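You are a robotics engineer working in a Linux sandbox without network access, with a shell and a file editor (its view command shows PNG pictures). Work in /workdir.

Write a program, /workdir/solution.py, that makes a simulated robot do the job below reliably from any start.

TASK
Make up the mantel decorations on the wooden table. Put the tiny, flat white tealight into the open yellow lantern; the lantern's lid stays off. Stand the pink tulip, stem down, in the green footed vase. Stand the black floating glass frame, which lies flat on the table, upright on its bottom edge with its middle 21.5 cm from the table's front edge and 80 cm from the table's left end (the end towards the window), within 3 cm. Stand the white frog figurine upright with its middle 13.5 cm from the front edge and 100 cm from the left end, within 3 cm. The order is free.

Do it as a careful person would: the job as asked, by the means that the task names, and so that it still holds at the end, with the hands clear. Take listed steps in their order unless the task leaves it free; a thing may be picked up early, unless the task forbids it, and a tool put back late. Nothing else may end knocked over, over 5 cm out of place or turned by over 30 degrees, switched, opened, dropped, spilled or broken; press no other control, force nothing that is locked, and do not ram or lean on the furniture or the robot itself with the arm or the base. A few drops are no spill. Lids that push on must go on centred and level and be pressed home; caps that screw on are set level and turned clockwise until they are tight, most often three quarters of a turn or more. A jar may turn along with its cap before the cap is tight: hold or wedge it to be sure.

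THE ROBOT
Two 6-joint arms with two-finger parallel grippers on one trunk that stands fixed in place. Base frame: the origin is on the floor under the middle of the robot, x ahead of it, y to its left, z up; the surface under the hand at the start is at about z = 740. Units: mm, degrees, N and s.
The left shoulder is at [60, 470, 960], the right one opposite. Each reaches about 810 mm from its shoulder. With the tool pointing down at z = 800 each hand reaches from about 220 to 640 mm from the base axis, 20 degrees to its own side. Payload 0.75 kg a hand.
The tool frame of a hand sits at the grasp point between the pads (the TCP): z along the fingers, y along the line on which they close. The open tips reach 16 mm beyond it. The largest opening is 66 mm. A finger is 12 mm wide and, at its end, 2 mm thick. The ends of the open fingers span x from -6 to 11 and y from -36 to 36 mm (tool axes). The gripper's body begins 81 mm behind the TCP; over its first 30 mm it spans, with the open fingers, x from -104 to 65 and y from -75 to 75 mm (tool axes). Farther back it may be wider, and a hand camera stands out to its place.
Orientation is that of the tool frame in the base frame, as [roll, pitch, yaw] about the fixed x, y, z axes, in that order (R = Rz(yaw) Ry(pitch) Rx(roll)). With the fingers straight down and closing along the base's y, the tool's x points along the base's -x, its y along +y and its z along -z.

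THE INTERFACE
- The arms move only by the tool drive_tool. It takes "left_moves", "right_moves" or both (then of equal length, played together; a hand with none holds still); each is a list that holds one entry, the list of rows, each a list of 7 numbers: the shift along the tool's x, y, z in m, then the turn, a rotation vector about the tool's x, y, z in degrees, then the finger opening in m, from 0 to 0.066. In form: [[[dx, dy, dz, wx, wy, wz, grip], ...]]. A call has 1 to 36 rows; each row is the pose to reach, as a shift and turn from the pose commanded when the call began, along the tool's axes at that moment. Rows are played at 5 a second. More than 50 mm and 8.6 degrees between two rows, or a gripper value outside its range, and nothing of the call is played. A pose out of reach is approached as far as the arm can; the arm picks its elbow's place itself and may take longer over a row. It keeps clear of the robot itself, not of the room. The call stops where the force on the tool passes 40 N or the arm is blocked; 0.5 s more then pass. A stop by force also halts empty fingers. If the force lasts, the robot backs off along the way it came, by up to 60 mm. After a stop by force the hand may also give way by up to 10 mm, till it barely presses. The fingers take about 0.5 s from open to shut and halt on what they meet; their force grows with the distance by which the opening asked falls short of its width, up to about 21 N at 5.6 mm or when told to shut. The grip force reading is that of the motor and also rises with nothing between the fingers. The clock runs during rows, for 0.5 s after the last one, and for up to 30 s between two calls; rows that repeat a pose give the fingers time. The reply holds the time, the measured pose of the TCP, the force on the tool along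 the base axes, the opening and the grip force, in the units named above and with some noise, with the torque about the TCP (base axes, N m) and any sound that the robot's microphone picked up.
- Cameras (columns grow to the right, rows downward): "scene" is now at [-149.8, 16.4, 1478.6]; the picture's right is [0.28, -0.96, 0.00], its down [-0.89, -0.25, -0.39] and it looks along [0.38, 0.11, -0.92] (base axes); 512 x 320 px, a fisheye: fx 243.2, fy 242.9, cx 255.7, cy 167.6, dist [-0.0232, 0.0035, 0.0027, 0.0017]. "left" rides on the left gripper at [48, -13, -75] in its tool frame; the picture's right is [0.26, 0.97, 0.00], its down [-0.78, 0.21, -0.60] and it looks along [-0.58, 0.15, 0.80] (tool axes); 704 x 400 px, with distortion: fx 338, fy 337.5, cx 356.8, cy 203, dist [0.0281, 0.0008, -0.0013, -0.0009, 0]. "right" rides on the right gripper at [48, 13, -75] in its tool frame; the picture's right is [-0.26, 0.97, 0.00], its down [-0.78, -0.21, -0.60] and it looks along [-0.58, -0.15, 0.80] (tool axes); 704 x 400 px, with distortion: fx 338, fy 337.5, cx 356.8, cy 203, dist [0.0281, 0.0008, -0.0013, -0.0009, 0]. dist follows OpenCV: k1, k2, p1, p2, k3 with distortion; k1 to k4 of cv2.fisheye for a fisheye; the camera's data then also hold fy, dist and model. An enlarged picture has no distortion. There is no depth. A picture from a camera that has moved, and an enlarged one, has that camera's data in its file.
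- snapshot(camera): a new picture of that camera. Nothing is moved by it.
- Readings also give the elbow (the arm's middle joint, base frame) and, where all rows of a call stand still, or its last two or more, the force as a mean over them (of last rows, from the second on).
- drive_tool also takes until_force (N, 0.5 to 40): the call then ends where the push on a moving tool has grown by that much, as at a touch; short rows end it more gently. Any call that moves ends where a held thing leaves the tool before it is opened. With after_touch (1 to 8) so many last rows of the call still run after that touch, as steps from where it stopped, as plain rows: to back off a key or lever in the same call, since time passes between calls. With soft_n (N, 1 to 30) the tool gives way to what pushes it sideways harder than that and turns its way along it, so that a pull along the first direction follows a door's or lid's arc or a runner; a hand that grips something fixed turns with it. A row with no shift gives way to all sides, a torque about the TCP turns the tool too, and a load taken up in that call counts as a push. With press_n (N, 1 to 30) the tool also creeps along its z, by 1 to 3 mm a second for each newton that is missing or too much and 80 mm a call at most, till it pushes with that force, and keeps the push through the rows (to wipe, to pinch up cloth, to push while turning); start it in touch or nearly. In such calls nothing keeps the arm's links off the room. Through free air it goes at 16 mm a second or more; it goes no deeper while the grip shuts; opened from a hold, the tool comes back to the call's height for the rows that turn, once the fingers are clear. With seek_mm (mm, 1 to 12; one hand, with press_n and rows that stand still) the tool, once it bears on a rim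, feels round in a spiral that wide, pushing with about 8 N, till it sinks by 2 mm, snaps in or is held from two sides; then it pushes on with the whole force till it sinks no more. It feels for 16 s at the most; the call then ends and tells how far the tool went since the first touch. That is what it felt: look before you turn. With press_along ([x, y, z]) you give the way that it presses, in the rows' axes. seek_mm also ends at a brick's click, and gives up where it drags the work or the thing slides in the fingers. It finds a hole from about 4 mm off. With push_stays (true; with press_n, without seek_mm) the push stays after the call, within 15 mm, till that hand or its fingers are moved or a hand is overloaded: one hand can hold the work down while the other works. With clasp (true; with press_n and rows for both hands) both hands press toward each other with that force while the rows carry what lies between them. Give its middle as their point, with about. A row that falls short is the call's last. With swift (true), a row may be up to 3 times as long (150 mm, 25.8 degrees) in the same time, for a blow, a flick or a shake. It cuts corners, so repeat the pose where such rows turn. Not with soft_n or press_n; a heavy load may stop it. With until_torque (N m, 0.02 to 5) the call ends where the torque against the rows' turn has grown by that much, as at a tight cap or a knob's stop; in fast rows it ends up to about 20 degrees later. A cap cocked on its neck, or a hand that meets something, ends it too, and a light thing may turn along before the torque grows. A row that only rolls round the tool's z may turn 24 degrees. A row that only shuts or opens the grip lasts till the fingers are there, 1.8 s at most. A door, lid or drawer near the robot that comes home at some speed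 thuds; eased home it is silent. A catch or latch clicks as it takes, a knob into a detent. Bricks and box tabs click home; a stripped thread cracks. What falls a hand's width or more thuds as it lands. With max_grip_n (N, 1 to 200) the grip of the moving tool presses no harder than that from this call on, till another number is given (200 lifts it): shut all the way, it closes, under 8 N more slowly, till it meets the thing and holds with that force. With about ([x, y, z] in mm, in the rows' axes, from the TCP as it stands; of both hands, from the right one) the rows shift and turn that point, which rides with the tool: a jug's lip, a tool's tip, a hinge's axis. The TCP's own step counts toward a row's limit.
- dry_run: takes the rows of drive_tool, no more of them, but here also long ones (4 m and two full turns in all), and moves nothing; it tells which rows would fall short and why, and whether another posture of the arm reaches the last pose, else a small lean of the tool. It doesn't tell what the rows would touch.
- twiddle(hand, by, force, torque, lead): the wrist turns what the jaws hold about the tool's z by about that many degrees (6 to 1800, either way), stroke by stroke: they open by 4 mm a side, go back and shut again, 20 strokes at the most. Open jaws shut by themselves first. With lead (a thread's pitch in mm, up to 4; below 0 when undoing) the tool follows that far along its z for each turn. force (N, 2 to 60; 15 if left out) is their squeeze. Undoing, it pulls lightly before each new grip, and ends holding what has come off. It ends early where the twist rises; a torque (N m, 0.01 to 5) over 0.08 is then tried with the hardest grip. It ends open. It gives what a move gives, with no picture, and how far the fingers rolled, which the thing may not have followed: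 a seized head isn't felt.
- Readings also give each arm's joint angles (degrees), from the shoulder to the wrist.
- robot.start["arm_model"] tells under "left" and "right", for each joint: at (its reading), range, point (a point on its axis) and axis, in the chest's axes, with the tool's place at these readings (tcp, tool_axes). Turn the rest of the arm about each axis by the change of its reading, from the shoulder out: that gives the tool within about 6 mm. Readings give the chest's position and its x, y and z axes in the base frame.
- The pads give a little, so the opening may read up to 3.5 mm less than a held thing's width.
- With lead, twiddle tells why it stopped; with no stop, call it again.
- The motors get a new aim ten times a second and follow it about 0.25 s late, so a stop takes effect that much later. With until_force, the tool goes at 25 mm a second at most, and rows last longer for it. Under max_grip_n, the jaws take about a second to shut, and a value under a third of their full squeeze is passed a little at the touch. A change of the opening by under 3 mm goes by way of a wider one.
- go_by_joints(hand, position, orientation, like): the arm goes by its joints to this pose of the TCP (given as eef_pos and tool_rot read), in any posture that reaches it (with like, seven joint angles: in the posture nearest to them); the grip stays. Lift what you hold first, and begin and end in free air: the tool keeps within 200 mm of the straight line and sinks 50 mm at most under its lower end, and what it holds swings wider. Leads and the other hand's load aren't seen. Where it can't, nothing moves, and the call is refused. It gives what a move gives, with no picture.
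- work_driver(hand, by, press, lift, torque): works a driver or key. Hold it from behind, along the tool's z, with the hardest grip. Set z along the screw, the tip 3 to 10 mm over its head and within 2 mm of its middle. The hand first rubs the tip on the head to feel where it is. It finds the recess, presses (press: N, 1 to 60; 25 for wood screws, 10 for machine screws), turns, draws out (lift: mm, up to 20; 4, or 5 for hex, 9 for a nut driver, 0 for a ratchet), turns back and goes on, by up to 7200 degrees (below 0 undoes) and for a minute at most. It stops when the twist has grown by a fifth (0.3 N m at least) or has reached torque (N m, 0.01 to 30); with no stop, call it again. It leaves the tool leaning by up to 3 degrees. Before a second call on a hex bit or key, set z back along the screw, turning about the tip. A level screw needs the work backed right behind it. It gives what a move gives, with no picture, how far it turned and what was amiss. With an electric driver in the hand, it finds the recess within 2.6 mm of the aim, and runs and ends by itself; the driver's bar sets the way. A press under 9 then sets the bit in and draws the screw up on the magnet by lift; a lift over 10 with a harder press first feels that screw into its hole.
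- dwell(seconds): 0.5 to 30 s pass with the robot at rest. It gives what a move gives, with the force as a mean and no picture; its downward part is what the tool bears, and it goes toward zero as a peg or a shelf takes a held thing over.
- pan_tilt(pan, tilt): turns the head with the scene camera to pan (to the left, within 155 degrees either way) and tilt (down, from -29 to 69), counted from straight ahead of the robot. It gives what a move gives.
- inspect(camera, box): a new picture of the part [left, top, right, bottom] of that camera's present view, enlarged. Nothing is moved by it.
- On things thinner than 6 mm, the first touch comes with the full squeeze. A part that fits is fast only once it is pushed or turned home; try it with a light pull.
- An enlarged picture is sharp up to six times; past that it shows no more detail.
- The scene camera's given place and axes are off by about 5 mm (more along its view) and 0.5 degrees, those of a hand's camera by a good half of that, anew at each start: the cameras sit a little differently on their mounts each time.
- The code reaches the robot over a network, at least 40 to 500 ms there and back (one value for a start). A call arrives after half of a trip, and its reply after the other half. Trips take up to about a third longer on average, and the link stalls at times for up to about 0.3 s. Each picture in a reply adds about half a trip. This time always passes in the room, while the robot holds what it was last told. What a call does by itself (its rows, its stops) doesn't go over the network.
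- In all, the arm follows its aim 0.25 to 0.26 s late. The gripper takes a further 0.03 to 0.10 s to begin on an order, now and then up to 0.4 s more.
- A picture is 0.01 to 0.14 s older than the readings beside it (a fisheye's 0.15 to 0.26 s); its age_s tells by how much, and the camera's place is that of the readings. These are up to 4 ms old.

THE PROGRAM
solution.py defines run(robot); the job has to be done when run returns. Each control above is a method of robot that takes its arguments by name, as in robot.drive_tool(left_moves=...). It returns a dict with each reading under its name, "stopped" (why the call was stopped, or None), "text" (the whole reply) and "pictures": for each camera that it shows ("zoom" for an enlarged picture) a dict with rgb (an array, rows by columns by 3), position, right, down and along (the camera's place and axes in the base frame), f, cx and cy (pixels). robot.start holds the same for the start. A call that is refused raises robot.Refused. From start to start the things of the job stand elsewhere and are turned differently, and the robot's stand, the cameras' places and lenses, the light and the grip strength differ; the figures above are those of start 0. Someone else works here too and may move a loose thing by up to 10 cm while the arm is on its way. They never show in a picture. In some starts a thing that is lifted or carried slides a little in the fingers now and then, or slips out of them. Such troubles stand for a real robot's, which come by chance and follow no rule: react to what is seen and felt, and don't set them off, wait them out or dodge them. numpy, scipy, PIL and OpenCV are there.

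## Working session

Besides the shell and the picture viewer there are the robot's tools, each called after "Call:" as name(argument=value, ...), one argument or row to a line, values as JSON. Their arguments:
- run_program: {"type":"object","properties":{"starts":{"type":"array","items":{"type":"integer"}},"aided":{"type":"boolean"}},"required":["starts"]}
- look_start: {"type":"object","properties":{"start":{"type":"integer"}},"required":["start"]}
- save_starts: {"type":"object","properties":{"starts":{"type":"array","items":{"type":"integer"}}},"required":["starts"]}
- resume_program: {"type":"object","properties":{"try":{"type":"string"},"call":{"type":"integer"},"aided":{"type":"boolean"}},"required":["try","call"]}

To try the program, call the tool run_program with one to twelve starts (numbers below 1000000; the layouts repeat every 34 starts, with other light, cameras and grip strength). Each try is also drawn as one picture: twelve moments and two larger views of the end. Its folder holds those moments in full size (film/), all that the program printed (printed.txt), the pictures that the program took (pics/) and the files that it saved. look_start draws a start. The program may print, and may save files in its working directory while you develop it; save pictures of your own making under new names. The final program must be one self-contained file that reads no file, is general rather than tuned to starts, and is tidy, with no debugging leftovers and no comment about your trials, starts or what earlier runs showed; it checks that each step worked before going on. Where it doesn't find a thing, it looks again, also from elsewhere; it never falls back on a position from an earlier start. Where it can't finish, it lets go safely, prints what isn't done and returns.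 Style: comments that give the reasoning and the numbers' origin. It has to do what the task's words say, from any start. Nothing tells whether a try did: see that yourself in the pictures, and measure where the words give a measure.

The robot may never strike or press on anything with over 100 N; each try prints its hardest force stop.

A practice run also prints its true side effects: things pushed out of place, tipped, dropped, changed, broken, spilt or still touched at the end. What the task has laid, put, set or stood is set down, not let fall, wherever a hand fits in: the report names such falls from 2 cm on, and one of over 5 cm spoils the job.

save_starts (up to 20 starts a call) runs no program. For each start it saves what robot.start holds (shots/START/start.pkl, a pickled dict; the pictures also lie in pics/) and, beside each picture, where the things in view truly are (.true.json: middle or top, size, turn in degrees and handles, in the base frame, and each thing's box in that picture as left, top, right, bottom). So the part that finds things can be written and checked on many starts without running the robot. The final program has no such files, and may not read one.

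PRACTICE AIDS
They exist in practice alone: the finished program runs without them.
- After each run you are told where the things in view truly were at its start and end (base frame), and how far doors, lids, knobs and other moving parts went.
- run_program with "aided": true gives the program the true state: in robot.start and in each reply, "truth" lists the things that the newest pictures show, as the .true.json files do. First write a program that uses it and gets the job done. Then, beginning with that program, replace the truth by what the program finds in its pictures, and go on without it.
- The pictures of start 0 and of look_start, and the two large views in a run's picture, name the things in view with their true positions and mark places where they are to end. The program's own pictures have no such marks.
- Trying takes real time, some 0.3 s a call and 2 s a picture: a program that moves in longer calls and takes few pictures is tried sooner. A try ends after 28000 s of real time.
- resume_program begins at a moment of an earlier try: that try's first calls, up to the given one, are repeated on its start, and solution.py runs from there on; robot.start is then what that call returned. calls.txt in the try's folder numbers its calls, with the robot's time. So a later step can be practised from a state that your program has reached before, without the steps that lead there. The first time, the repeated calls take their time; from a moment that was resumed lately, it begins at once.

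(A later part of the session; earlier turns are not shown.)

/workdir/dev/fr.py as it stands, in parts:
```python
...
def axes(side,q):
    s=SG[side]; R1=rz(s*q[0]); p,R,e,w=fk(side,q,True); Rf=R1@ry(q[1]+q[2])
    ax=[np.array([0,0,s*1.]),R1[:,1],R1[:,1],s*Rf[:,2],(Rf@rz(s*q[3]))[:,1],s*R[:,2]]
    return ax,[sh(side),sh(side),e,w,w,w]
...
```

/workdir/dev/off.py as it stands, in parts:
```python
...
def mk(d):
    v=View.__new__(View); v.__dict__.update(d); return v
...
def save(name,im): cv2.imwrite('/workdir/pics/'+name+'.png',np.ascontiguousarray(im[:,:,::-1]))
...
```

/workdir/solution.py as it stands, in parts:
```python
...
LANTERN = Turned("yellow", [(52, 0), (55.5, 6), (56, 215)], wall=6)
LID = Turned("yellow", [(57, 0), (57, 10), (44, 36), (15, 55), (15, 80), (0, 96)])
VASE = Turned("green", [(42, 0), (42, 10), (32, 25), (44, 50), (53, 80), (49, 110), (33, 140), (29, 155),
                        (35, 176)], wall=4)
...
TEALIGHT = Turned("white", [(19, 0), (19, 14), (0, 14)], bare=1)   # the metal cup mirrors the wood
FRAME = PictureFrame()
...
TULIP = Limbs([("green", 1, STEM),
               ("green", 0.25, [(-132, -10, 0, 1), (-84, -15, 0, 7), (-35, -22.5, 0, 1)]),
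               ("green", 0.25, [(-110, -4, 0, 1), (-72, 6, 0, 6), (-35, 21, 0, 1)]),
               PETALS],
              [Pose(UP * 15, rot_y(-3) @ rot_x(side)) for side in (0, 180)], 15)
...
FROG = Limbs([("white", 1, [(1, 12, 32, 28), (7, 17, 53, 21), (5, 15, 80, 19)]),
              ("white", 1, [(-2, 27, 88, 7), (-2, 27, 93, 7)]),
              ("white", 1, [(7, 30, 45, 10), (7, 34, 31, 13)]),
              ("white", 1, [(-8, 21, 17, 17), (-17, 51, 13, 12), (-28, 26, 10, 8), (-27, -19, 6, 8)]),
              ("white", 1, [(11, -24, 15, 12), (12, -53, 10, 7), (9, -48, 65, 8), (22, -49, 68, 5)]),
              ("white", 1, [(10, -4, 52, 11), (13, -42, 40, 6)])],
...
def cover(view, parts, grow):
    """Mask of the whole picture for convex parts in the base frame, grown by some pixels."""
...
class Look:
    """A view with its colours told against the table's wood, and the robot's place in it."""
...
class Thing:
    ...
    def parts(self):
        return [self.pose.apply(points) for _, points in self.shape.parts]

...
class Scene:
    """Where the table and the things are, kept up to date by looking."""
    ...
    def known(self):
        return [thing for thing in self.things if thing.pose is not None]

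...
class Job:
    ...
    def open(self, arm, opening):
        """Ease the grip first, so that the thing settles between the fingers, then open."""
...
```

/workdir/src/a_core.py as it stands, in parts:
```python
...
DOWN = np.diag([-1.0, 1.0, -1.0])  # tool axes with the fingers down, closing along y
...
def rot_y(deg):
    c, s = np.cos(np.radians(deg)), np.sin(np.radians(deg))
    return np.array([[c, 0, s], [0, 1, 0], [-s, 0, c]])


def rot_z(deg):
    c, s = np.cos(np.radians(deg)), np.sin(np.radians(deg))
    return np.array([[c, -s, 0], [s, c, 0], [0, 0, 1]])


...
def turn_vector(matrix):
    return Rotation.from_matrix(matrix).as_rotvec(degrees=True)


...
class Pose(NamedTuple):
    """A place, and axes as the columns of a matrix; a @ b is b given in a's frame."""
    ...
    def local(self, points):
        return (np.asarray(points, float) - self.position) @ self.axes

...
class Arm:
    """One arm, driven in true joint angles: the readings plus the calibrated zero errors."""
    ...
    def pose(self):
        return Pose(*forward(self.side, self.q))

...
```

```bash
cd /workdir && grep -v 'upd lantern\|upd vase\|truth tealight' runs/013_start0/printed.txt | head -90 | cut -c1-200; echo; head -22 runs/013_start3/printed.txt | cut -c1-250; sed -n '99,110p' runs/013_start3/calls.txt | cut -c1-300
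```

```text
   79 #34     truth floating frame [404.0, -180.0, 755.0] -> [630.0, -400.0, 854.0] yaw 78.0 tilt 0
   79 #35     truth floating frame [630.0, -400.0, 854.0] -> [404.0, -180.0, 755.0] yaw 90.0 tilt 90
   79 #35     truth floating frame [404.0, -180.0, 755.0] -> [630.0, -400.0, 854.0] yaw 78.0 tilt 0
   85 #36     truth floating frame [630.0, -400.0, 854.0] -> [404.0, -180.0, 755.0] yaw 90.0 tilt 90
   85 #36     truth floating frame [404.0, -180.0, 755.0] -> [630.0, -400.0, 854.0] yaw 78.0 tilt 0
   85 #37     truth floating frame [630.0, -400.0, 854.0] -> [404.0, -180.0, 755.0] yaw 90.0 tilt 90
   85 #37     truth floating frame [404.0, -180.0, 755.0] -> [630.0, -400.0, 854.0] yaw 78.0 tilt 0
   92 #38     truth floating frame [630.0, -400.0, 854.0] -> [404.0, -180.0, 755.0] yaw 90.0 tilt 90
   92 #38     truth floating frame [404.0, -180.0, 755.0] -> [630.0, -400.0, 854.0] yaw 78.0 tilt 0
   92 #39     truth floating frame [630.0, -400.0, 854.0] -> [404.0, -180.0, 755.0] yaw 90.0 tilt 90
   92 #39     truth floating frame [404.0, -180.0, 755.0] -> [630.0, -400.0, 854.0] yaw 78.0 tilt 0
   98 #40     truth floating frame [630.0, -400.0, 854.0] -> [404.0, -180.0, 755.0] yaw 90.0 tilt 90
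   98 #40     truth floating frame [404.0, -180.0, 755.0] -> [630.0, -400.0, 854.0] yaw 78.0 tilt 0
   98 #41     truth floating frame [630.0, -400.0, 854.0] -> [404.0, -180.0, 755.0] yaw 90.0 tilt 90
   98 #41     truth floating frame [404.0, -180.0, 755.0] -> [630.0, -400.0, 854.0] yaw 78.0 tilt 0
  105 #42     truth floating frame [630.0, -400.0, 854.0] -> [404.0, -180.0, 755.0] yaw 90.0 tilt 90
  105 #42     truth floating frame [404.0, -180.0, 755.0] -> [630.0, -400.0, 854.0] yaw 78.0 tilt 0
  105 #43     truth floating frame [630.0, -400.0, 854.0] -> [404.0, -180.0, 755.0] yaw 90.0 tilt 90
  105 #43     truth floating frame [404.0, -180.0, 755.0] -> [630.0, -400.0, 854.0] yaw 78.0 tilt 0
  113 #44     truth floating frame [630.0, -400.0, 854.0] -> [404.0, -180.0, 755.0] yaw 90.0 tilt 90
  113 #44     truth floating frame [404.0, -180.0, 755.0] -> [630.0, -400.0, 854.0] yaw 78.0 tilt 0
  113 #45     truth floating frame [630.0, -400.0, 854.0] -> [404.0, -180.0, 755.0] yaw 90.0 tilt 90
  113 #45     truth floating frame [404.0, -180.0, 755.0] -> [630.0, -400.0, 854.0] yaw 78.0 tilt 0
  123 #46     truth floating frame [630.0, -400.0, 854.0] -> [404.0, -180.0, 755.0] yaw 90.0 tilt 90
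  123 #46     truth floating frame [404.0, -180.0, 755.0] -> [630.0, -400.0, 854.0] yaw 78.0 tilt 0
  125 #47     truth floating frame [630.0, -400.0, 854.0] -> [404.0, -180.0, 755.0] yaw 90.0 tilt 90
  125 #47     truth floating frame [404.0, -180.0, 755.0] -> [630.0, -400.0, 854.0] yaw 78.0 tilt 0
  125 #48     truth floating frame [630.0, -400.0, 854.0] -> [404.0, -180.0, 755.0] yaw 90.0 tilt 90
  125 #48     truth floating frame [404.0, -180.0, 755.0] -> [630.0, -400.0, 854.0] yaw 78.0 tilt 0
  135 #49     truth floating frame [630.0, -400.0, 854.0] -> [404.0, -180.0, 755.0] yaw 90.0 tilt 90
  136 #50  calib rms 0.31 n14 [-3.5 -0.2 -4.9  0.4  0.5  0.2] [(array([ 1. ,  0.4, -0.6, -3. ,  1.6, -2. ]), array([ 1.7,  1.6, -4.3])), (array([ 0.8, -0. , -0.1, -1.4,  0.1, -3.9]), array([-3. ,  0.5
  136 #50  table [250. 751.] 0.00 true [255. 750.]
  136 #60     upd frame seen err [-3.4 -0.5] moved 0 yaw -90
  136 #60     upd frog seen err [-0.6 -0.7] moved 0 yaw -0
  136 #60     upd tulip seen err [3.2 1.2] moved 0 yaw 1
  136 #60     upd tealight seen err [-2.6  2.9] moved 0 yaw 0
  136 #60  tealight_done  -> False (0s)
  155 #65        upd tulip seen err [3.7 1.7] moved 0 yaw 1
  159 #68        upd tulip seen err [3.8 1.6] moved 0 yaw 1
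  163 #70    come_in tealight gap 15 tilt 10 n11 q[16, 17, 138, -24, 22, 84] miss [-0.1 -0.6 -0.4] F [-5.2  0.5  7.5] -> True (18s)
  164 #71   take  -> left w 36.7 grasp [-1.  -1.6 19. ] (38s)
  178 #80   come_in lantern gap 15 tilt 10 n5 q[44, 15, 91, 1, 65, -1] miss [ 2.3 -0.3 -0.2] F [ 1.6 -1.6  7.2] -> True (18s)
  179 #81   SOUND heard: thud
  184 #84  put_tealight  -> None (78s)
  184 #84  tulip_done  -> False (0s)
  184 #85      upd tulip seen err [4.8 1.6] moved 1 yaw 1
  184 #86       upd tulip seen err [4.8 1.5] moved 0 yaw 1
  200 #93        upd tulip seen err [4.2 1.8] moved 1 yaw 1
  205 #96    come_in tulip gap 15 tilt 20 n12 q[28, 38, 98, -21, 28, 46] miss [-0.9  0.   0.7] F [-13.1   5.4   6.7] -> True (20s)
  206 #97       truth silk tulip [416.0, 259.0, 751.0] -> [416.0, 256.0, 756.0] yaw -87.0 tilt 90
  210 #100       truth silk tulip [416.0, 256.0, 754.0] -> [416.0, 257.0, 751.0] yaw -88.0 tilt 87
  210 #100   take TROUBLE the fingers closed to 16 mm: that is not the tulip
  210 #100  put_tulip TROUBLE the fingers closed to 16 mm: that is not the tulip
Putting the tulip into the vase: the fingers closed to 16 mm: that is not the tulip.
  218 #112      upd tulip seen err [4.2 0.9] moved 1 yaw 3
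  218 #112  recover  -> None (34s)
  218 #113  frame_done  -> False (6s)
  233 #115       truth floating frame [404.0, -180.0, 755.0] -> [630.0, -400.0, 854.0] yaw 78.0 tilt 0
  234 #116       truth floating frame [630.0, -400.0, 854.0] -> [404.0, -180.0, 755.0] yaw 90.0 tilt 90
  234 #116       truth floating frame [404.0, -180.0, 755.0] -> [630.0, -400.0, 854.0] yaw 78.0 tilt 0
  234 #117        truth floating frame [630.0, -400.0, 854.0] -> [404.0, -180.0, 755.0] yaw 90.0 tilt 90
  234 #117        truth floating frame [404.0, -180.0, 755.0] -> [630.0, -400.0, 854.0] yaw 78.0 tilt 0
  234 #118        truth floating frame [630.0, -400.0, 854.0] -> [404.0, -180.0, 755.0] yaw 90.0 tilt 90
  234 #118        truth floating frame [404.0, -180.0, 755.0] -> [630.0, -400.0, 854.0] yaw 78.0 tilt 0
  234 #118        upd frame seen err [-229.   219.9] moved 0 yaw -90
  236 #119        truth floating frame [630.0, -400.0, 854.0] -> [404.0, -180.0, 755.0] yaw 90.0 tilt 90
  236 #119        truth floating frame [404.0, -180.0, 755.0] -> [630.0, -400.0, 854.0] yaw 78.0 tilt 0
  237 #120        truth floating frame [630.0, -400.0, 854.0] -> [404.0, -180.0, 755.0] yaw 90.0 tilt 90
  237 #120        truth floating frame [404.0, -180.0, 755.0] -> [630.0, -400.0, 854.0] yaw 78.0 tilt 0
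  238 #121        truth floating frame [630.0, -400.0, 854.0] -> [404.0, -180.0, 755.0] yaw 90.0 tilt 90
  238 #121        truth floating frame [404.0, -180.0, 755.0] -> [630.0, -400.0, 854.0] yaw 78.0 tilt 0
  239 #122        truth floating frame [630.0, -400.0, 854.0] -> [404.0, -180.0, 755.0] yaw 90.0 tilt 90
  239 #122        truth floating frame [404.0, -180.0, 755.0] -> [630.0, -400.0, 854.0] yaw 78.0 tilt 0
  239 #123        truth floating frame [630.0, -400.0, 854.0] -> [404.0, -180.0, 755.0] yaw 90.0 tilt 90
  239 #123        truth floating frame [404.0, -180.0, 755.0] -> [630.0, -400.0, 854.0] yaw 78.0 tilt 0
  239 #124        truth floating frame [630.0, -400.0, 854.0] -> [404.0, -180.0, 755.0] yaw 90.0 tilt 90
  239 #124        truth floating frame [404.0, -180.0, 755.0] -> [630.0, -400.0, 854.0] yaw 78.0 tilt 0
  239 #124        upd frame seen err [-228.5  220.3] moved 1 yaw -90
  241 #125        truth floating frame [630.0, -400.0, 854.0] -> [404.0, -180.0, 755.0] yaw 90.0 tilt 90
  241 #125        truth floating frame [404.0, -180.0, 755.0] -> [630.0, -400.0, 854.0] yaw 78.0 tilt 0
  242 #126        truth floating frame [630.0, -400.0, 854.0] -> [404.0, -180.0, 755.0] yaw 90.0 tilt 90
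  242 #126        truth floating frame [404.0, -180.0, 755.0] -> [630.0, -400.0, 854.0] yaw 78.0 tilt 0
  244 #127        truth floating frame [630.0, -400.0, 854.0] -> [404.0, -180.0, 755.0] yaw 90.0 tilt 90
  244 #127        truth floating frame [404.0, -180.0, 755.0] -> [630.0, -400.0, 854.0] yaw 78.0 tilt 0
  244 #127    come_in frame gap 18 tilt 0 n5 q[33, 49, 68, 0, 63, -57] miss [0.7 1.  0.6] F [4.3 2.9 4.7] -> True (17s)
  245 #128       truth floating frame [630.0, -400.0, 854.0] -> [403.0, -180.0, 755.0] yaw 90.0 tilt 90
  245 #128       truth floating frame [403.0, -180.0, 755.0] -> [630.0, -400.0, 854.0] yaw 78.0 tilt 0
  245 #128   take  -> right w 16.6 grasp [  0.5 105.6  18.7] (36s)
  253 #129      truth floating frame [630.0, -400.0, 854.0] -> [452.0, -179.0, 847.0] yaw 90.0 tilt 29
  253 #129      truth floating frame [452.0, -179.0, 847.0] -> [630.0, -400.0, 854.0] yaw 78.0 tilt 0

   82 #34     truth floating frame [354.0, -180.0, 755.0] -> [580.0, -400.0, 854.0] yaw 78.0 tilt 0
   82 #35     truth floating frame [580.0, -400.0, 854.0] -> [354.0, -180.0, 755.0] yaw 90.0 tilt 90
   82 #35     truth floating frame [354.0, -180.0, 755.0] -> [580.0, -400.0, 854.0] yaw 78.0 tilt 0
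   89 #36     truth floating frame [580.0, -400.0, 854.0] -> [354.0, -180.0, 755.0] yaw 90.0 tilt 90
   89 #36     truth floating frame [354.0, -180.0, 755.0] -> [580.0, -400.0, 854.0] yaw 78.0 tilt 0
   89 #37     truth floating frame [580.0, -400.0, 854.0] -> [354.0, -180.0, 755.0] yaw 90.0 tilt 90
   89 #37     truth floating frame [354.0, -180.0, 755.0] -> [580.0, -400.0, 854.0] yaw 78.0 tilt 0
   96 #38     truth floating frame [580.0, -400.0, 854.0] -> [354.0, -180.0, 755.0] yaw 90.0 tilt 90
   96 #38     truth floating frame [354.0, -180.0, 755.0] -> [580.0, -400.0, 854.0] yaw 78.0 tilt 0
   96 #39     truth floating frame [580.0, -400.0, 854.0] -> [354.0, -180.0, 755.0] yaw 90.0 tilt 90
   96 #39     truth floating frame [354.0, -180.0, 755.0] -> [580.0, -400.0, 854.0] yaw 78.0 tilt 0
  103 #40     truth floating frame [580.0, -400.0, 854.0] -> [354.0, -180.0, 755.0] yaw 90.0 tilt 90
  103 #40     truth floating frame [354.0, -180.0, 755.0] -> [580.0, -400.0, 854.0] yaw 78.0 tilt 0
  103 #41     truth floating frame [580.0, -400.0, 854.0] -> [354.0, -180.0, 755.0] yaw 90.0 tilt 90
  103 #41     truth floating frame [354.0, -180.0, 755.0] -> [580.0, -400.0, 854.0] yaw 78.0 tilt 0
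  110 #42     truth floating frame [580.0, -400.0, 854.0] -> [354.0, -180.0, 755.0] yaw 90.0 tilt 90
  110 #42     truth floating frame [354.0, -180.0, 755.0] -> [580.0, -400.0, 854.0] yaw 78.0 tilt 0
  110 #43     truth floating frame [580.0, -400.0, 854.0] -> [354.0, -180.0, 755.0] yaw 90.0 tilt 90
  110 #43     truth floating frame [354.0, -180.0, 755.0] -> [580.0, -400.0, 854.0] yaw 78.0 tilt 0
  118 #44     truth floating frame [580.0, -400.0, 854.0] -> [354.0, -180.0, 755.0] yaw 90.0 tilt 90
  118 #44     truth floating frame [354.0, -180.0, 755.0] -> [580.0, -400.0, 854.0] yaw 78.0 tilt 0
  118 #45     truth floating frame [580.0, -400.0, 854.0] -> [354.0, -180.0, 755.0] yaw 90.0 tilt 90
99 217.0 s drive_tool
100 217.2 s inspect
101 217.4 s snapshot
102 218.9 s drive_tool
103 221.2 s drive_tool
104 223.9 s drive_tool
105 226.5 s drive_tool
106 230.2 s drive_tool
107 231.4 s drive_tool
```

```bash
cd /workdir && grep -v 'floating frame' runs/013_start3/printed.txt | head -12 | cut -c1-330; grep -v 'upd lantern\|upd vase\|truth tealight\|floating frame\|upd frame\|upd tulip' runs/013_start0/printed.txt | sed -n 20,50p | cut -c1-200
cat > /tmp/exp.py <<'EOF'

def run(robot):
    np.set_printoptions(linewidth=200,suppress=True,precision=1)
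    a=Arm(robot,'left'); print(a.read, a.tcp)
    ax=a.pose.axes
    rows=[[*(ax.T@np.array([0,0,-0.01*k])).tolist(),0,0,0,0.026] for k in range(1,9)]
    print(robot.dry_run(left_moves=[rows])['text'])
    print(robot.drive_tool(left_moves=[rows[:5]])['text'])
EOF
cat src/a_core.py /tmp/exp.py > solution.py
```

```text
  141 #50  calib rms 0.31 n14 [ 7.2  3.6 -5.4  0.2 -0.6 -1. ] [(array([-0.3, -0.3,  0.7,  3.4, -2.5, -1.7]), array([-3.6,  4.2,  2.7])), (array([-0.7, -0.5,  1.2,  0.2, -0.2,  3.3]), array([-2.9, -0.5,  5.8]))]
  141 #50  table [233.9 740.9] -0.74 true [205. 750.]
  141 #60     upd lantern seen err [-1.5 -7.7] moved 0 yaw 0
  141 #60     upd vase seen err [ 2.4 -9.2] moved 0 yaw 0
  141 #60     upd frame seen err [-3.3 -5.6] moved 0 yaw -91
  141 #60     upd frog seen err [-5.  -5.4] moved 0 yaw -0
  141 #60     upd tulip seen err [ 9.  -7.3] moved 0 yaw 0
  141 #60     upd tealight seen err [ 5.6 -5.7] moved 0 yaw 0
  141 #60  tealight_done  -> False (0s)
  141 #61       upd lantern seen err [ 1.6 -7. ] moved 3 yaw 0
  141 #61       upd vase seen err [ 5.1 -7. ] moved 3 yaw 0
  141 #61       upd tulip seen err [ 9.4 -7.1] moved 0 yaw 0
  244 #127    come_in frame gap 18 tilt 0 n5 q[33, 49, 68, 0, 63, -57] miss [0.7 1.  0.6] F [4.3 2.9 4.7] -> True (17s)
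  245 #128   take  -> right w 16.6 grasp [  0.5 105.6  18.7] (36s)
  265 #135   release  -> None (8s)
  265 #135  put_frame  -> None (71s)
  272 #137  frog_done  -> False (9s)
  285 #148    come_in frog gap 18 tilt 0 n6 q[24, 17, 119, 0, 44, -66] miss [ 0.7 -0.7  0.6] F [2.7 1.  7.2] -> True (14s)
  286 #149   take  -> right w 39.0 grasp [ 9.2 14.  76.6] (24s)
  289 #150      truth frog figurine [374.0, -340.0, 790.0] -> [386.0, -250.0, 804.0] yaw -89.0 tilt 1
  291 #151      truth frog figurine [386.0, -250.0, 804.0] -> [386.0, -250.0, 790.0] yaw -90.0 tilt 1
  296 #155   release  -> None (7s)
  296 #155  put_frog  -> None (40s)
  308 #159       follow miss left [ 0.2 -0.   0.3 -0.2 -0.4 -0. ] F [-25.6  19.3 -13.1]
  309 #161   look_down  -> True (17s)
  309 #161  tealight_done  -> True (20s)
  309 #161  tulip_done  -> False (0s)
  330 #176    come_in tulip gap 15 tilt 20 n12 q[28, 38, 98, -22, 29, 49] miss [ 0.   1.6 -0.9] F [-13.9   6.3   6.2] -> True (21s)
  331 #177       truth silk tulip [416.0, 257.0, 751.0] -> [418.0, 252.0, 754.0] yaw -84.0 tilt 89
  332 #178       truth silk tulip [418.0, 252.0, 754.0] -> [417.0, 253.0, 751.0] yaw -85.0 tilt 87
  335 #180   take TROUBLE the fingers closed to 16 mm: that is not the tulip
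  335 #180  put_tulip TROUBLE the fingers closed to 16 mm: that is not the tulip
Putting the tulip into the vase: the fingers closed to 16 mm: that is not the tulip.
  343 #192  recover  -> None (27s)
  343 #193  frame_done  -> True (5s)
  343 #194  frog_done  -> True (2s)
  353 #196       follow miss left [-0.3  0.2  0.   0.  -0.2  0. ] F [-26.6  19.8 -13.4]
  354 #198   look_down  -> True (7s)
  354 #198  tealight_done  -> True (9s)
  354 #198  tulip_done  -> False (0s)
  374 #212    come_in tulip gap 14 tilt 20 n13 q[29, 38, 97, -23, 30, 53] miss [1.8 1.6 0.5] F [-13.2   6.3   6.5] -> True (19s)
  375 #213       truth silk tulip [417.0, 253.0, 751.0] -> [419.0, 249.0, 754.0] yaw -82.0 tilt 89
  376 #214       truth silk tulip [419.0, 249.0, 754.0] -> [418.0, 247.0, 751.0] yaw -81.0 tilt 87
```

Call:
resume_program(
  try="013_start3",
  call=99,
)

```text
start 3: the program ran to its end; ended at 216 s after 2 calls; force stops 0; side effects: none; picture: runs/014_start3/film.png
truly, at the start (base frame, mm): tealight middle [290.0, 366.0, 748.0], turned -146.0 degrees; ceramic lantern middle [403.0, 138.0, 848.0], turned 15.0 degrees; silk tulip middle [366.0, 259.0, 751.0], turned -90.0 degrees; footed vase middle [410.0, 371.0, 828.0], turned -155.0 degrees; floating frame middle [354.0, -180.0, 755.0], turned 90.0 degrees; framing table top [525.0, -150.0, 740.0], turned -90.0 degrees; frog figurine middle [443.0, -425.0, 790.0], turned -90.0 degrees; glazed poppy photo middle [353.0, -180.0, 756.0], turned 90.0 degrees; floating frame pane middle [353.0, -180.0, 754.0], turned 90.0 degrees; top rail middle [457.0, -180.0, 755.0], turned 90.0 degrees
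truly, at the end (base frame, mm): tealight middle [402.0, 139.0, 753.0], turned 124.0 degrees; ceramic lantern middle [403.0, 138.0, 848.0], turned 15.0 degrees; silk tulip middle [366.0, 259.0, 751.0], turned -90.0 degrees; footed vase middle [410.0, 371.0, 828.0], turned -155.0 degrees; floating frame middle [354.0, -180.0, 755.0], turned 90.0 degrees; framing table top [525.0, -150.0, 740.0], turned -90.0 degrees; frog figurine middle [443.0, -425.0, 790.0], turned -90.0 degrees; flameless candle middle [530.0, 270.0, 791.0], turned -90.0 degrees; flameless candle middle [550.0, 380.0, 806.0], turned -90.0 degrees; autumn print middle [570.0, 100.0, 741.0]; lantern lid middle [350.0, 600.0, 790.0], turned -90.0 degrees; felt buffing block middle [560.0, 520.0, 757.0], turned -10.0 degrees; lavender picture middle [705.0, 400.0, 849.0], turned -90.0 degrees; glazed poppy photo middle [353.0, -180.0, 756.0], turned 90.0 degrees; floating frame pane middle [353.0, -180.0, 754.0], turned 90.0 degrees; mountain picture middle [735.0, 400.0, 849.0], turned -90.0 degrees
[ 56.   13.2 137.1 -70.6  29.2 -61.3] [322.6 245.  810.4]
left hand would fall short: row 2, 3, 4, 5, 6, 7, 8 (row 2: the arm would meet the robot's body; short by 10.0 mm and 0.0 degrees; no clear posture reaches the last pose from here; it does with the tool turned by [0.0, 15.0, 0.0] degrees about the base axes)
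time: 215.9
left_eef_pos: [325.0, 242.0, 810.5]
left_tool_rot: [-179.8, -33.7, -0.4]
left_wrist_force: [-0.6, -1.2, 3.4]
left_ft_torque: [0.23, -0.2, 0.08]
left_width: 26.5
left_grasp_force: 0.1
left_joint angles: [55.9, 13.5, 0.0, 137.1, -73.5, 28.7, -58.2]
left_elbow: [134.2, 365.7, 1239.9]
left hand out of reach, approached as far as the arm can: row 2 (row 2: the arm would meet the robot's body; short by 12.0 mm and 0.0 degrees)
right_eef_pos: [166.9, -469.6, 1146.3]
right_tool_rot: [-179.9, 2.9, 180.0]
right_wrist_force: [0.3, 0.0, -0.1]
right_ft_torque: [0.03, 0.02, 0.04]
right_width: 66.1
right_grasp_force: 0.0
right_joint angles: [0.4, -45.4, 0.0, 109.1, -0.1, 113.5, 0.3]
right_elbow: [-111.9, -471.1, 1214.3]
left joints allow a turn about the tool's z of: [110.0, -230.0]
chest position: [-0.1, -0.0, 960.1]
chest axes: [[1.0, 0.0, 0.0], [0.0, 1.0, 0.0], [0.0, 0.0, 1.0]]
head pan, tilt: [0.1, 52.1]
```

```bash
cd /workdir && cat >> dev/off.py <<'EOF'
def load_look(run,n):
    d=pickle.load(open(f'/workdir/runs/{run}/look_{n:04d}.pkl','rb'))
    v=dict(d['view']); v['rgb']=cv2.imdecode(v['rgb'],1); d['view']=mk(v)
    d['look']=Look(d['view'],d['wood'],d['parts']); return d
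def scene_from(d):
    S=Scene.__new__(Scene)
    S.things=[Thing("lantern", LANTERN), Thing("lid", LID), Thing("vase", VASE), Thing("frame", FRAME),Thing("frog", FROG), Thing("tulip", TULIP), Thing("tealight", TEALIGHT)]
    S.lantern,S.lid,S.vase,S.frame,S.frog,S.tulip,S.tealight=S.things
    for t in S.things:
        p,t.resting=d['things'][t.name]; t.pose=p and Pose(*p)
    S.table=d['table'] and Pose(*d['table']); return S
def outline(im,view,parts,col=(255,0,255)):
    m=cover(view,parts,0).astype(np.uint8); cs,_=cv2.findContours(m,cv2.RETR_LIST,cv2.CHAIN_APPROX_NONE); cv2.drawContours(im,cs,-1,col,1); return im
def drawn(d,S=None):
    S=S or scene_from(d); im=d['view'].rgb.copy()
    for t in S.known(): outline(im,d['view'],t.parts())
    return outline(im,d['view'],d['parts'],(0,255,255))
EOF
cat > /tmp/v.py <<'EOF'
exec(open('/workdir/dev/off.py').read())
d=load_look('013_start3',50); im=d['view'].rgb
save('a',np.vstack([im[:330]]))
red,blue,light=cv2.split(d['look'].tone)
np.set_printoptions(precision=2)
for c in (400,700,1000,1300): print(c,np.median(light[30:130:3,c:c+50],axis=1))
EOF
python /tmp/v.py
cat > /tmp/exp.py <<'EOF'

def run(robot):
    import re
    np.set_printoptions(linewidth=200,suppress=True,precision=1)
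    a=Arm(robot,'left')
    p0=Pose(np.array(robot.start['left_eef_pos']),Rotation.from_euler('xyz',robot.start['left_tool_rot'],degrees=True).as_matrix())
    def test(poses):
        rows=[[*(p0.local(p.position)/1000).tolist(),*turn_vector(p0.axes.T@p.axes).tolist(),0.026] for p in poses]
        t=robot.dry_run(left_moves=[rows])['text']
        m=re.search(r'\(row (\d+): ([^;]*); short by ([\d.]+)',t)
        return (poses[int(m[1])-1].position,m[2],m[3]) if m else t[:60]
    for name,R in (('down,block front',DOWN),('down,block back',rot_z(180)@DOWN),('lean30 block back',rot_y(-30)@rot_z(180)@DOWN),('lean30 block front',rot_y(-30)@DOWN)):
        for y in (0,120,240):
            for z in (700,760,820,900,1000):
                print(name,y,z,test([Pose(np.array([400.,y,1000]),R)]+[Pose(np.array([x,y,z],float),R) for x in range(400,60,-10)]))
EOF
cat src/a_core.py /tmp/exp.py > solution.py
```

```text
400 [-0.91 -0.91 -0.91 -0.91 -0.92 -0.92 -0.92 -0.92 -0.92 -0.93 -0.92 -0.92 -0.92 -0.92 -0.91 -0.64 -0.02 -0.01 -0.08 -0.1  -0.03  0.   -0.02 -0.   -0.05 -0.02  0.04  0.05  0.    0.    0.01 -0.01  0.03
  0.01]
700 [-0.58 -0.58 -0.58 -0.58 -0.59 -0.59 -0.59 -0.59 -0.6  -0.6  -0.6  -0.61 -0.62 -0.62 -0.62 -0.62 -0.59  0.05  0.04  0.    0.05  0.02  0.05 -0.05  0.03  0.02  0.07  0.1   0.02 -0.01  0.02  0.04  0.
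  0.01]
1000 [-0.58 -0.58 -0.58 -0.58 -0.58 -0.59 -0.59 -0.59 -0.59 -0.6  -0.6  -0.6  -0.6  -0.6  -0.6  -0.61 -0.61 -0.62  0.02  0.08 -0.02  0.05  0.03  0.09  0.04  0.05  0.03  0.01  0.13  0.11  0.1   0.07  0.08
  0.03]
1300 [-1.1  -1.02 -0.97 -0.91 -0.86 -0.8  -0.78 -0.77 -0.77 -0.75 -0.75 -0.75 -0.75 -0.74 -0.75 -0.95 -0.89 -0.86 -0.84 -0.49 -0.08  0.   -0.02  0.05 -0.04  0.03 -0.01 -0.01 -0.    0.08  0.08  0.03  0.
  0.  ]
```

View /workdir/pics/a.png

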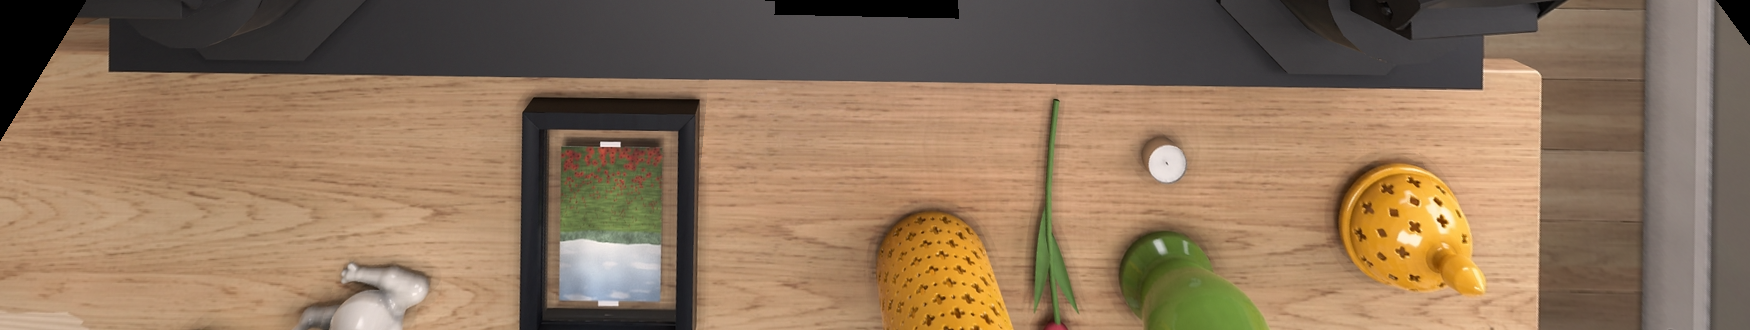

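Call:
resume_program(
  try="013_start3",
  call=93,
)

```text
start 3: the program ran to its end; ended at 218 s after 60 calls; force stops 0; side effects: none; picture: runs/015_start3/film.png
truly, at the start (base frame, mm): tealight middle [290.0, 366.0, 748.0], turned -146.0 degrees; ceramic lantern middle [403.0, 138.0, 848.0], turned 15.0 degrees; silk tulip middle [366.0, 259.0, 751.0], turned -90.0 degrees; footed vase middle [410.0, 371.0, 828.0], turned -155.0 degrees; floating frame middle [354.0, -180.0, 755.0], turned 90.0 degrees; framing table top [525.0, -150.0, 740.0], turned -90.0 degrees; frog figurine middle [443.0, -425.0, 790.0], turned -90.0 degrees; glazed poppy photo middle [353.0, -180.0, 756.0], turned 90.0 degrees; floating frame pane middle [353.0, -180.0, 754.0], turned 90.0 degrees; top rail middle [457.0, -180.0, 755.0], turned 90.0 degrees
truly, at the end (base frame, mm): tealight middle [402.0, 139.0, 753.0], turned 124.0 degrees; ceramic lantern middle [403.0, 138.0, 848.0], turned 15.0 degrees; silk tulip middle [366.0, 259.0, 751.0], turned -90.0 degrees; footed vase middle [410.0, 371.0, 828.0], turned -155.0 degrees; floating frame middle [354.0, -180.0, 755.0], turned 90.0 degrees; framing table top [525.0, -150.0, 740.0], turned -90.0 degrees; frog figurine middle [443.0, -425.0, 790.0], turned -90.0 degrees; flameless candle middle [530.0, 270.0, 791.0], turned -90.0 degrees; flameless candle middle [550.0, 380.0, 806.0], turned -90.0 degrees; autumn print middle [570.0, 100.0, 741.0]; lantern lid middle [350.0, 600.0, 790.0], turned -90.0 degrees; felt buffing block middle [560.0, 520.0, 757.0], turned -10.0 degrees; lavender picture middle [705.0, 400.0, 849.0], turned -90.0 degrees; glazed poppy photo middle [353.0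, -180.0, 756.0], turned 90.0 degrees; floating frame pane middle [353.0, -180.0, 754.0], turned 90.0 degrees
ack 0 1000 every row is in reach
lean30 block back 120 700 (array([310., 120., 700.]), "the arm would meet the robot's body", '8.0')
lean30 block back 120 760 (array([330., 120., 760.]), "the arm would meet the robot's body", '5.0')
lean30 block back 120 820 (array([200., 120., 820.]), "the arm would meet the robot's body", '9.0')
lean30 block back 120 900 every row is in reach
lean30 block back 120 1000 every row is in reach
lean30 block back 240 700 (array([310., 240., 700.]), "the arm would meet the robot's body", '7.0')
lean30 block back 240 760 (array([330., 240., 760.]), "the arm would meet the robot's body", '5.0')
lean30 block back 240 820 (array([200., 240., 820.]), "the arm would meet the robot's body", '8.0')
lean30 block back 240 900 every row is in reach
lean30 block back 240 1000 every row is in reach
lean30 block front 0 700 (array([ 400.,    0., 1000.]), 'joint 6 at its end (1 is at the shoulder)', '174.0')
lean30 block front 0 760 (array([ 400.,    0., 1000.]), 'joint 6 at its end (1 is at the shoulder)', '174.0')
lean30 block front 0 820 (array([ 400.,    0., 1000.]), 'joint 6 at its end (1 is at the shoulder)', '174.0')
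lean30 block front 0 900 (array([ 400.,    0., 1000.]), 'joint 6 at its end (1 is at the shoulder)', '174.0')
lean30 block front 0 1000 (array([ 400.,    0., 1000.]), 'joint 6 at its end (1 is at the shoulder)', '174.0')
lean30 block front 120 700 (array([ 400.,  120., 1000.]), 'joint 6 at its end (1 is at the shoulder)', '129.0')
lean30 block front 120 760 (array([ 400.,  120., 1000.]), 'joint 6 at its end (1 is at the shoulder)', '129.0')
lean30 block front 120 820 (array([ 400.,  120., 1000.]), 'joint 6 at its end (1 is at the shoulder)', '129.0')
lean30 block front 120 900 (array([ 400.,  120., 1000.]), 'joint 6 at its end (1 is at the shoulder)', '129.0')
lean30 block front 120 1000 (array([ 400.,  120., 1000.]), 'joint 6 at its end (1 is at the shoulder)', '129.0')
lean30 block front 240 700 (array([ 400.,  240., 1000.]), 'joint 6 at its end (1 is at the shoulder)', '112.0')
lean30 block front 240 760 (array([ 400.,  240., 1000.]), 'joint 6 at its end (1 is at the shoulder)', '112.0')
lean30 block front 240 820 (array([ 400.,  240., 1000.]), 'joint 6 at its end (1 is at the shoulder)', '112.0')
lean30 block front 240 900 (array([ 400.,  240., 1000.]), 'joint 6 at its end (1 is at the shoulder)', '112.0')
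lean30 block front 240 1000 (array([ 400.,  240., 1000.]), 'joint 6 at its end (1 is at the shoulder)', '112.0')
```

```bash
cd /workdir && head -38 runs/015_start3/printed.txt | cut -c1-120; cat > /tmp/v.py <<'EOF'
exec(open('/workdir/dev/off.py').read())
d=load_look('013_start0',50); e=load_look('013_start3',50)
save('a',np.vstack([d['view'].rgb[:200],e['view'].rgb[:200]])); print(d['view'].position,e['view'].position)
EOF
python /tmp/v.py
```

```text
down,block front 0 700 (array([ 400.,    0., 1000.]), 'joint 6 at its end (1 is at the shoulder)', '204.0')
down,block front 0 760 (array([ 400.,    0., 1000.]), 'joint 6 at its end (1 is at the shoulder)', '204.0')
down,block front 0 820 (array([ 400.,    0., 1000.]), 'joint 6 at its end (1 is at the shoulder)', '204.0')
down,block front 0 900 (array([ 400.,    0., 1000.]), 'joint 6 at its end (1 is at the shoulder)', '204.0')
down,block front 0 1000 (array([ 400.,    0., 1000.]), 'joint 6 at its end (1 is at the shoulder)', '204.0')
down,block front 120 700 (array([ 400.,  120., 1000.]), 'joint 6 at its end (1 is at the shoulder)', '155.0')
down,block front 120 760 (array([ 400.,  120., 1000.]), 'joint 6 at its end (1 is at the shoulder)', '155.0')
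down,block front 120 820 (array([ 400.,  120., 1000.]), 'joint 6 at its end (1 is at the shoulder)', '155.0')
down,block front 120 900 (array([ 400.,  120., 1000.]), 'joint 6 at its end (1 is at the shoulder)', '155.0')
down,block front 120 1000 (array([ 400.,  120., 1000.]), 'joint 6 at its end (1 is at the shoulder)', '155.0')
down,block front 240 700 (array([ 400.,  240., 1000.]), 'joint 6 at its end (1 is at the shoulder)', '135.0')
down,block front 240 760 (array([ 400.,  240., 1000.]), 'joint 6 at its end (1 is at the shoulder)', '135.0')
down,block front 240 820 (array([ 400.,  240., 1000.]), 'joint 6 at its end (1 is at the shoulder)', '135.0')
down,block front 240 900 (array([ 400.,  240., 1000.]), 'joint 6 at its end (1 is at the shoulder)', '135.0')
down,block front 240 1000 (array([ 400.,  240., 1000.]), 'joint 6 at its end (1 is at the shoulder)', '135.0')
down,block back 0 700 (array([ 400.,    0., 1000.]), 'the arm is stretched', '18.0')
down,block back 0 760 (array([ 400.,    0., 1000.]), 'the arm is stretched', '18.0')
down,block back 0 820 (array([ 400.,    0., 1000.]), 'the arm is stretched', '18.0')
down,block back 0 900 (array([ 400.,    0., 1000.]), 'the arm is stretched', '18.0')
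down,block back 0 1000 (array([ 400.,    0., 1000.]), 'the arm is stretched', '18.0')
down,block back 120 700 (array([280., 120., 700.]), "the arm would meet the robot's body", '12.0')
down,block back 120 760 (array([200., 120., 760.]), "the arm would meet the robot's body", '5.0')
down,block back 120 820 (array([180., 120., 820.]), "the arm would meet the robot's body", '11.0')
down,block back 120 900 every row is in reach
down,block back 120 1000 every row is in reach
down,block back 240 700 (array([280., 240., 700.]), "the arm would meet the robot's body", '12.0')
down,block back 240 760 (array([200., 240., 760.]), "the arm would meet the robot's body", '5.0')
down,block back 240 820 (array([180., 240., 820.]), "the arm would meet the robot's body", '12.0')
down,block back 240 900 every row is in reach
down,block back 240 1000 every row is in reach
lean30 block back 0 700 (array([310.,   0., 700.]), "the arm would meet the robot's body", '7.0')
lean30 block back 0 760 (array([330.,   0., 760.]), "the arm would meet the robot's body", '6.0')
lean30 block back 0 820 (array([200.,   0., 820.]), "the arm would meet the robot's body", '9.0')
lean30 block back 0 900 every row is in reach
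lean30 block back 0 1000 every row is in reach
lean30 block back 120 700 (array([310., 120., 700.]), "the arm would meet the robot's body", '8.0')
lean30 block back 120 760 (array([330., 120., 760.]), "the arm would meet the robot's body", '5.0')
lean30 block back 120 820 (array([200., 120., 820.]), "the arm would meet the robot's body", '9.0')
[-133.2   -0.2 1491.7] [-122.6    3.5 1491.2]
```

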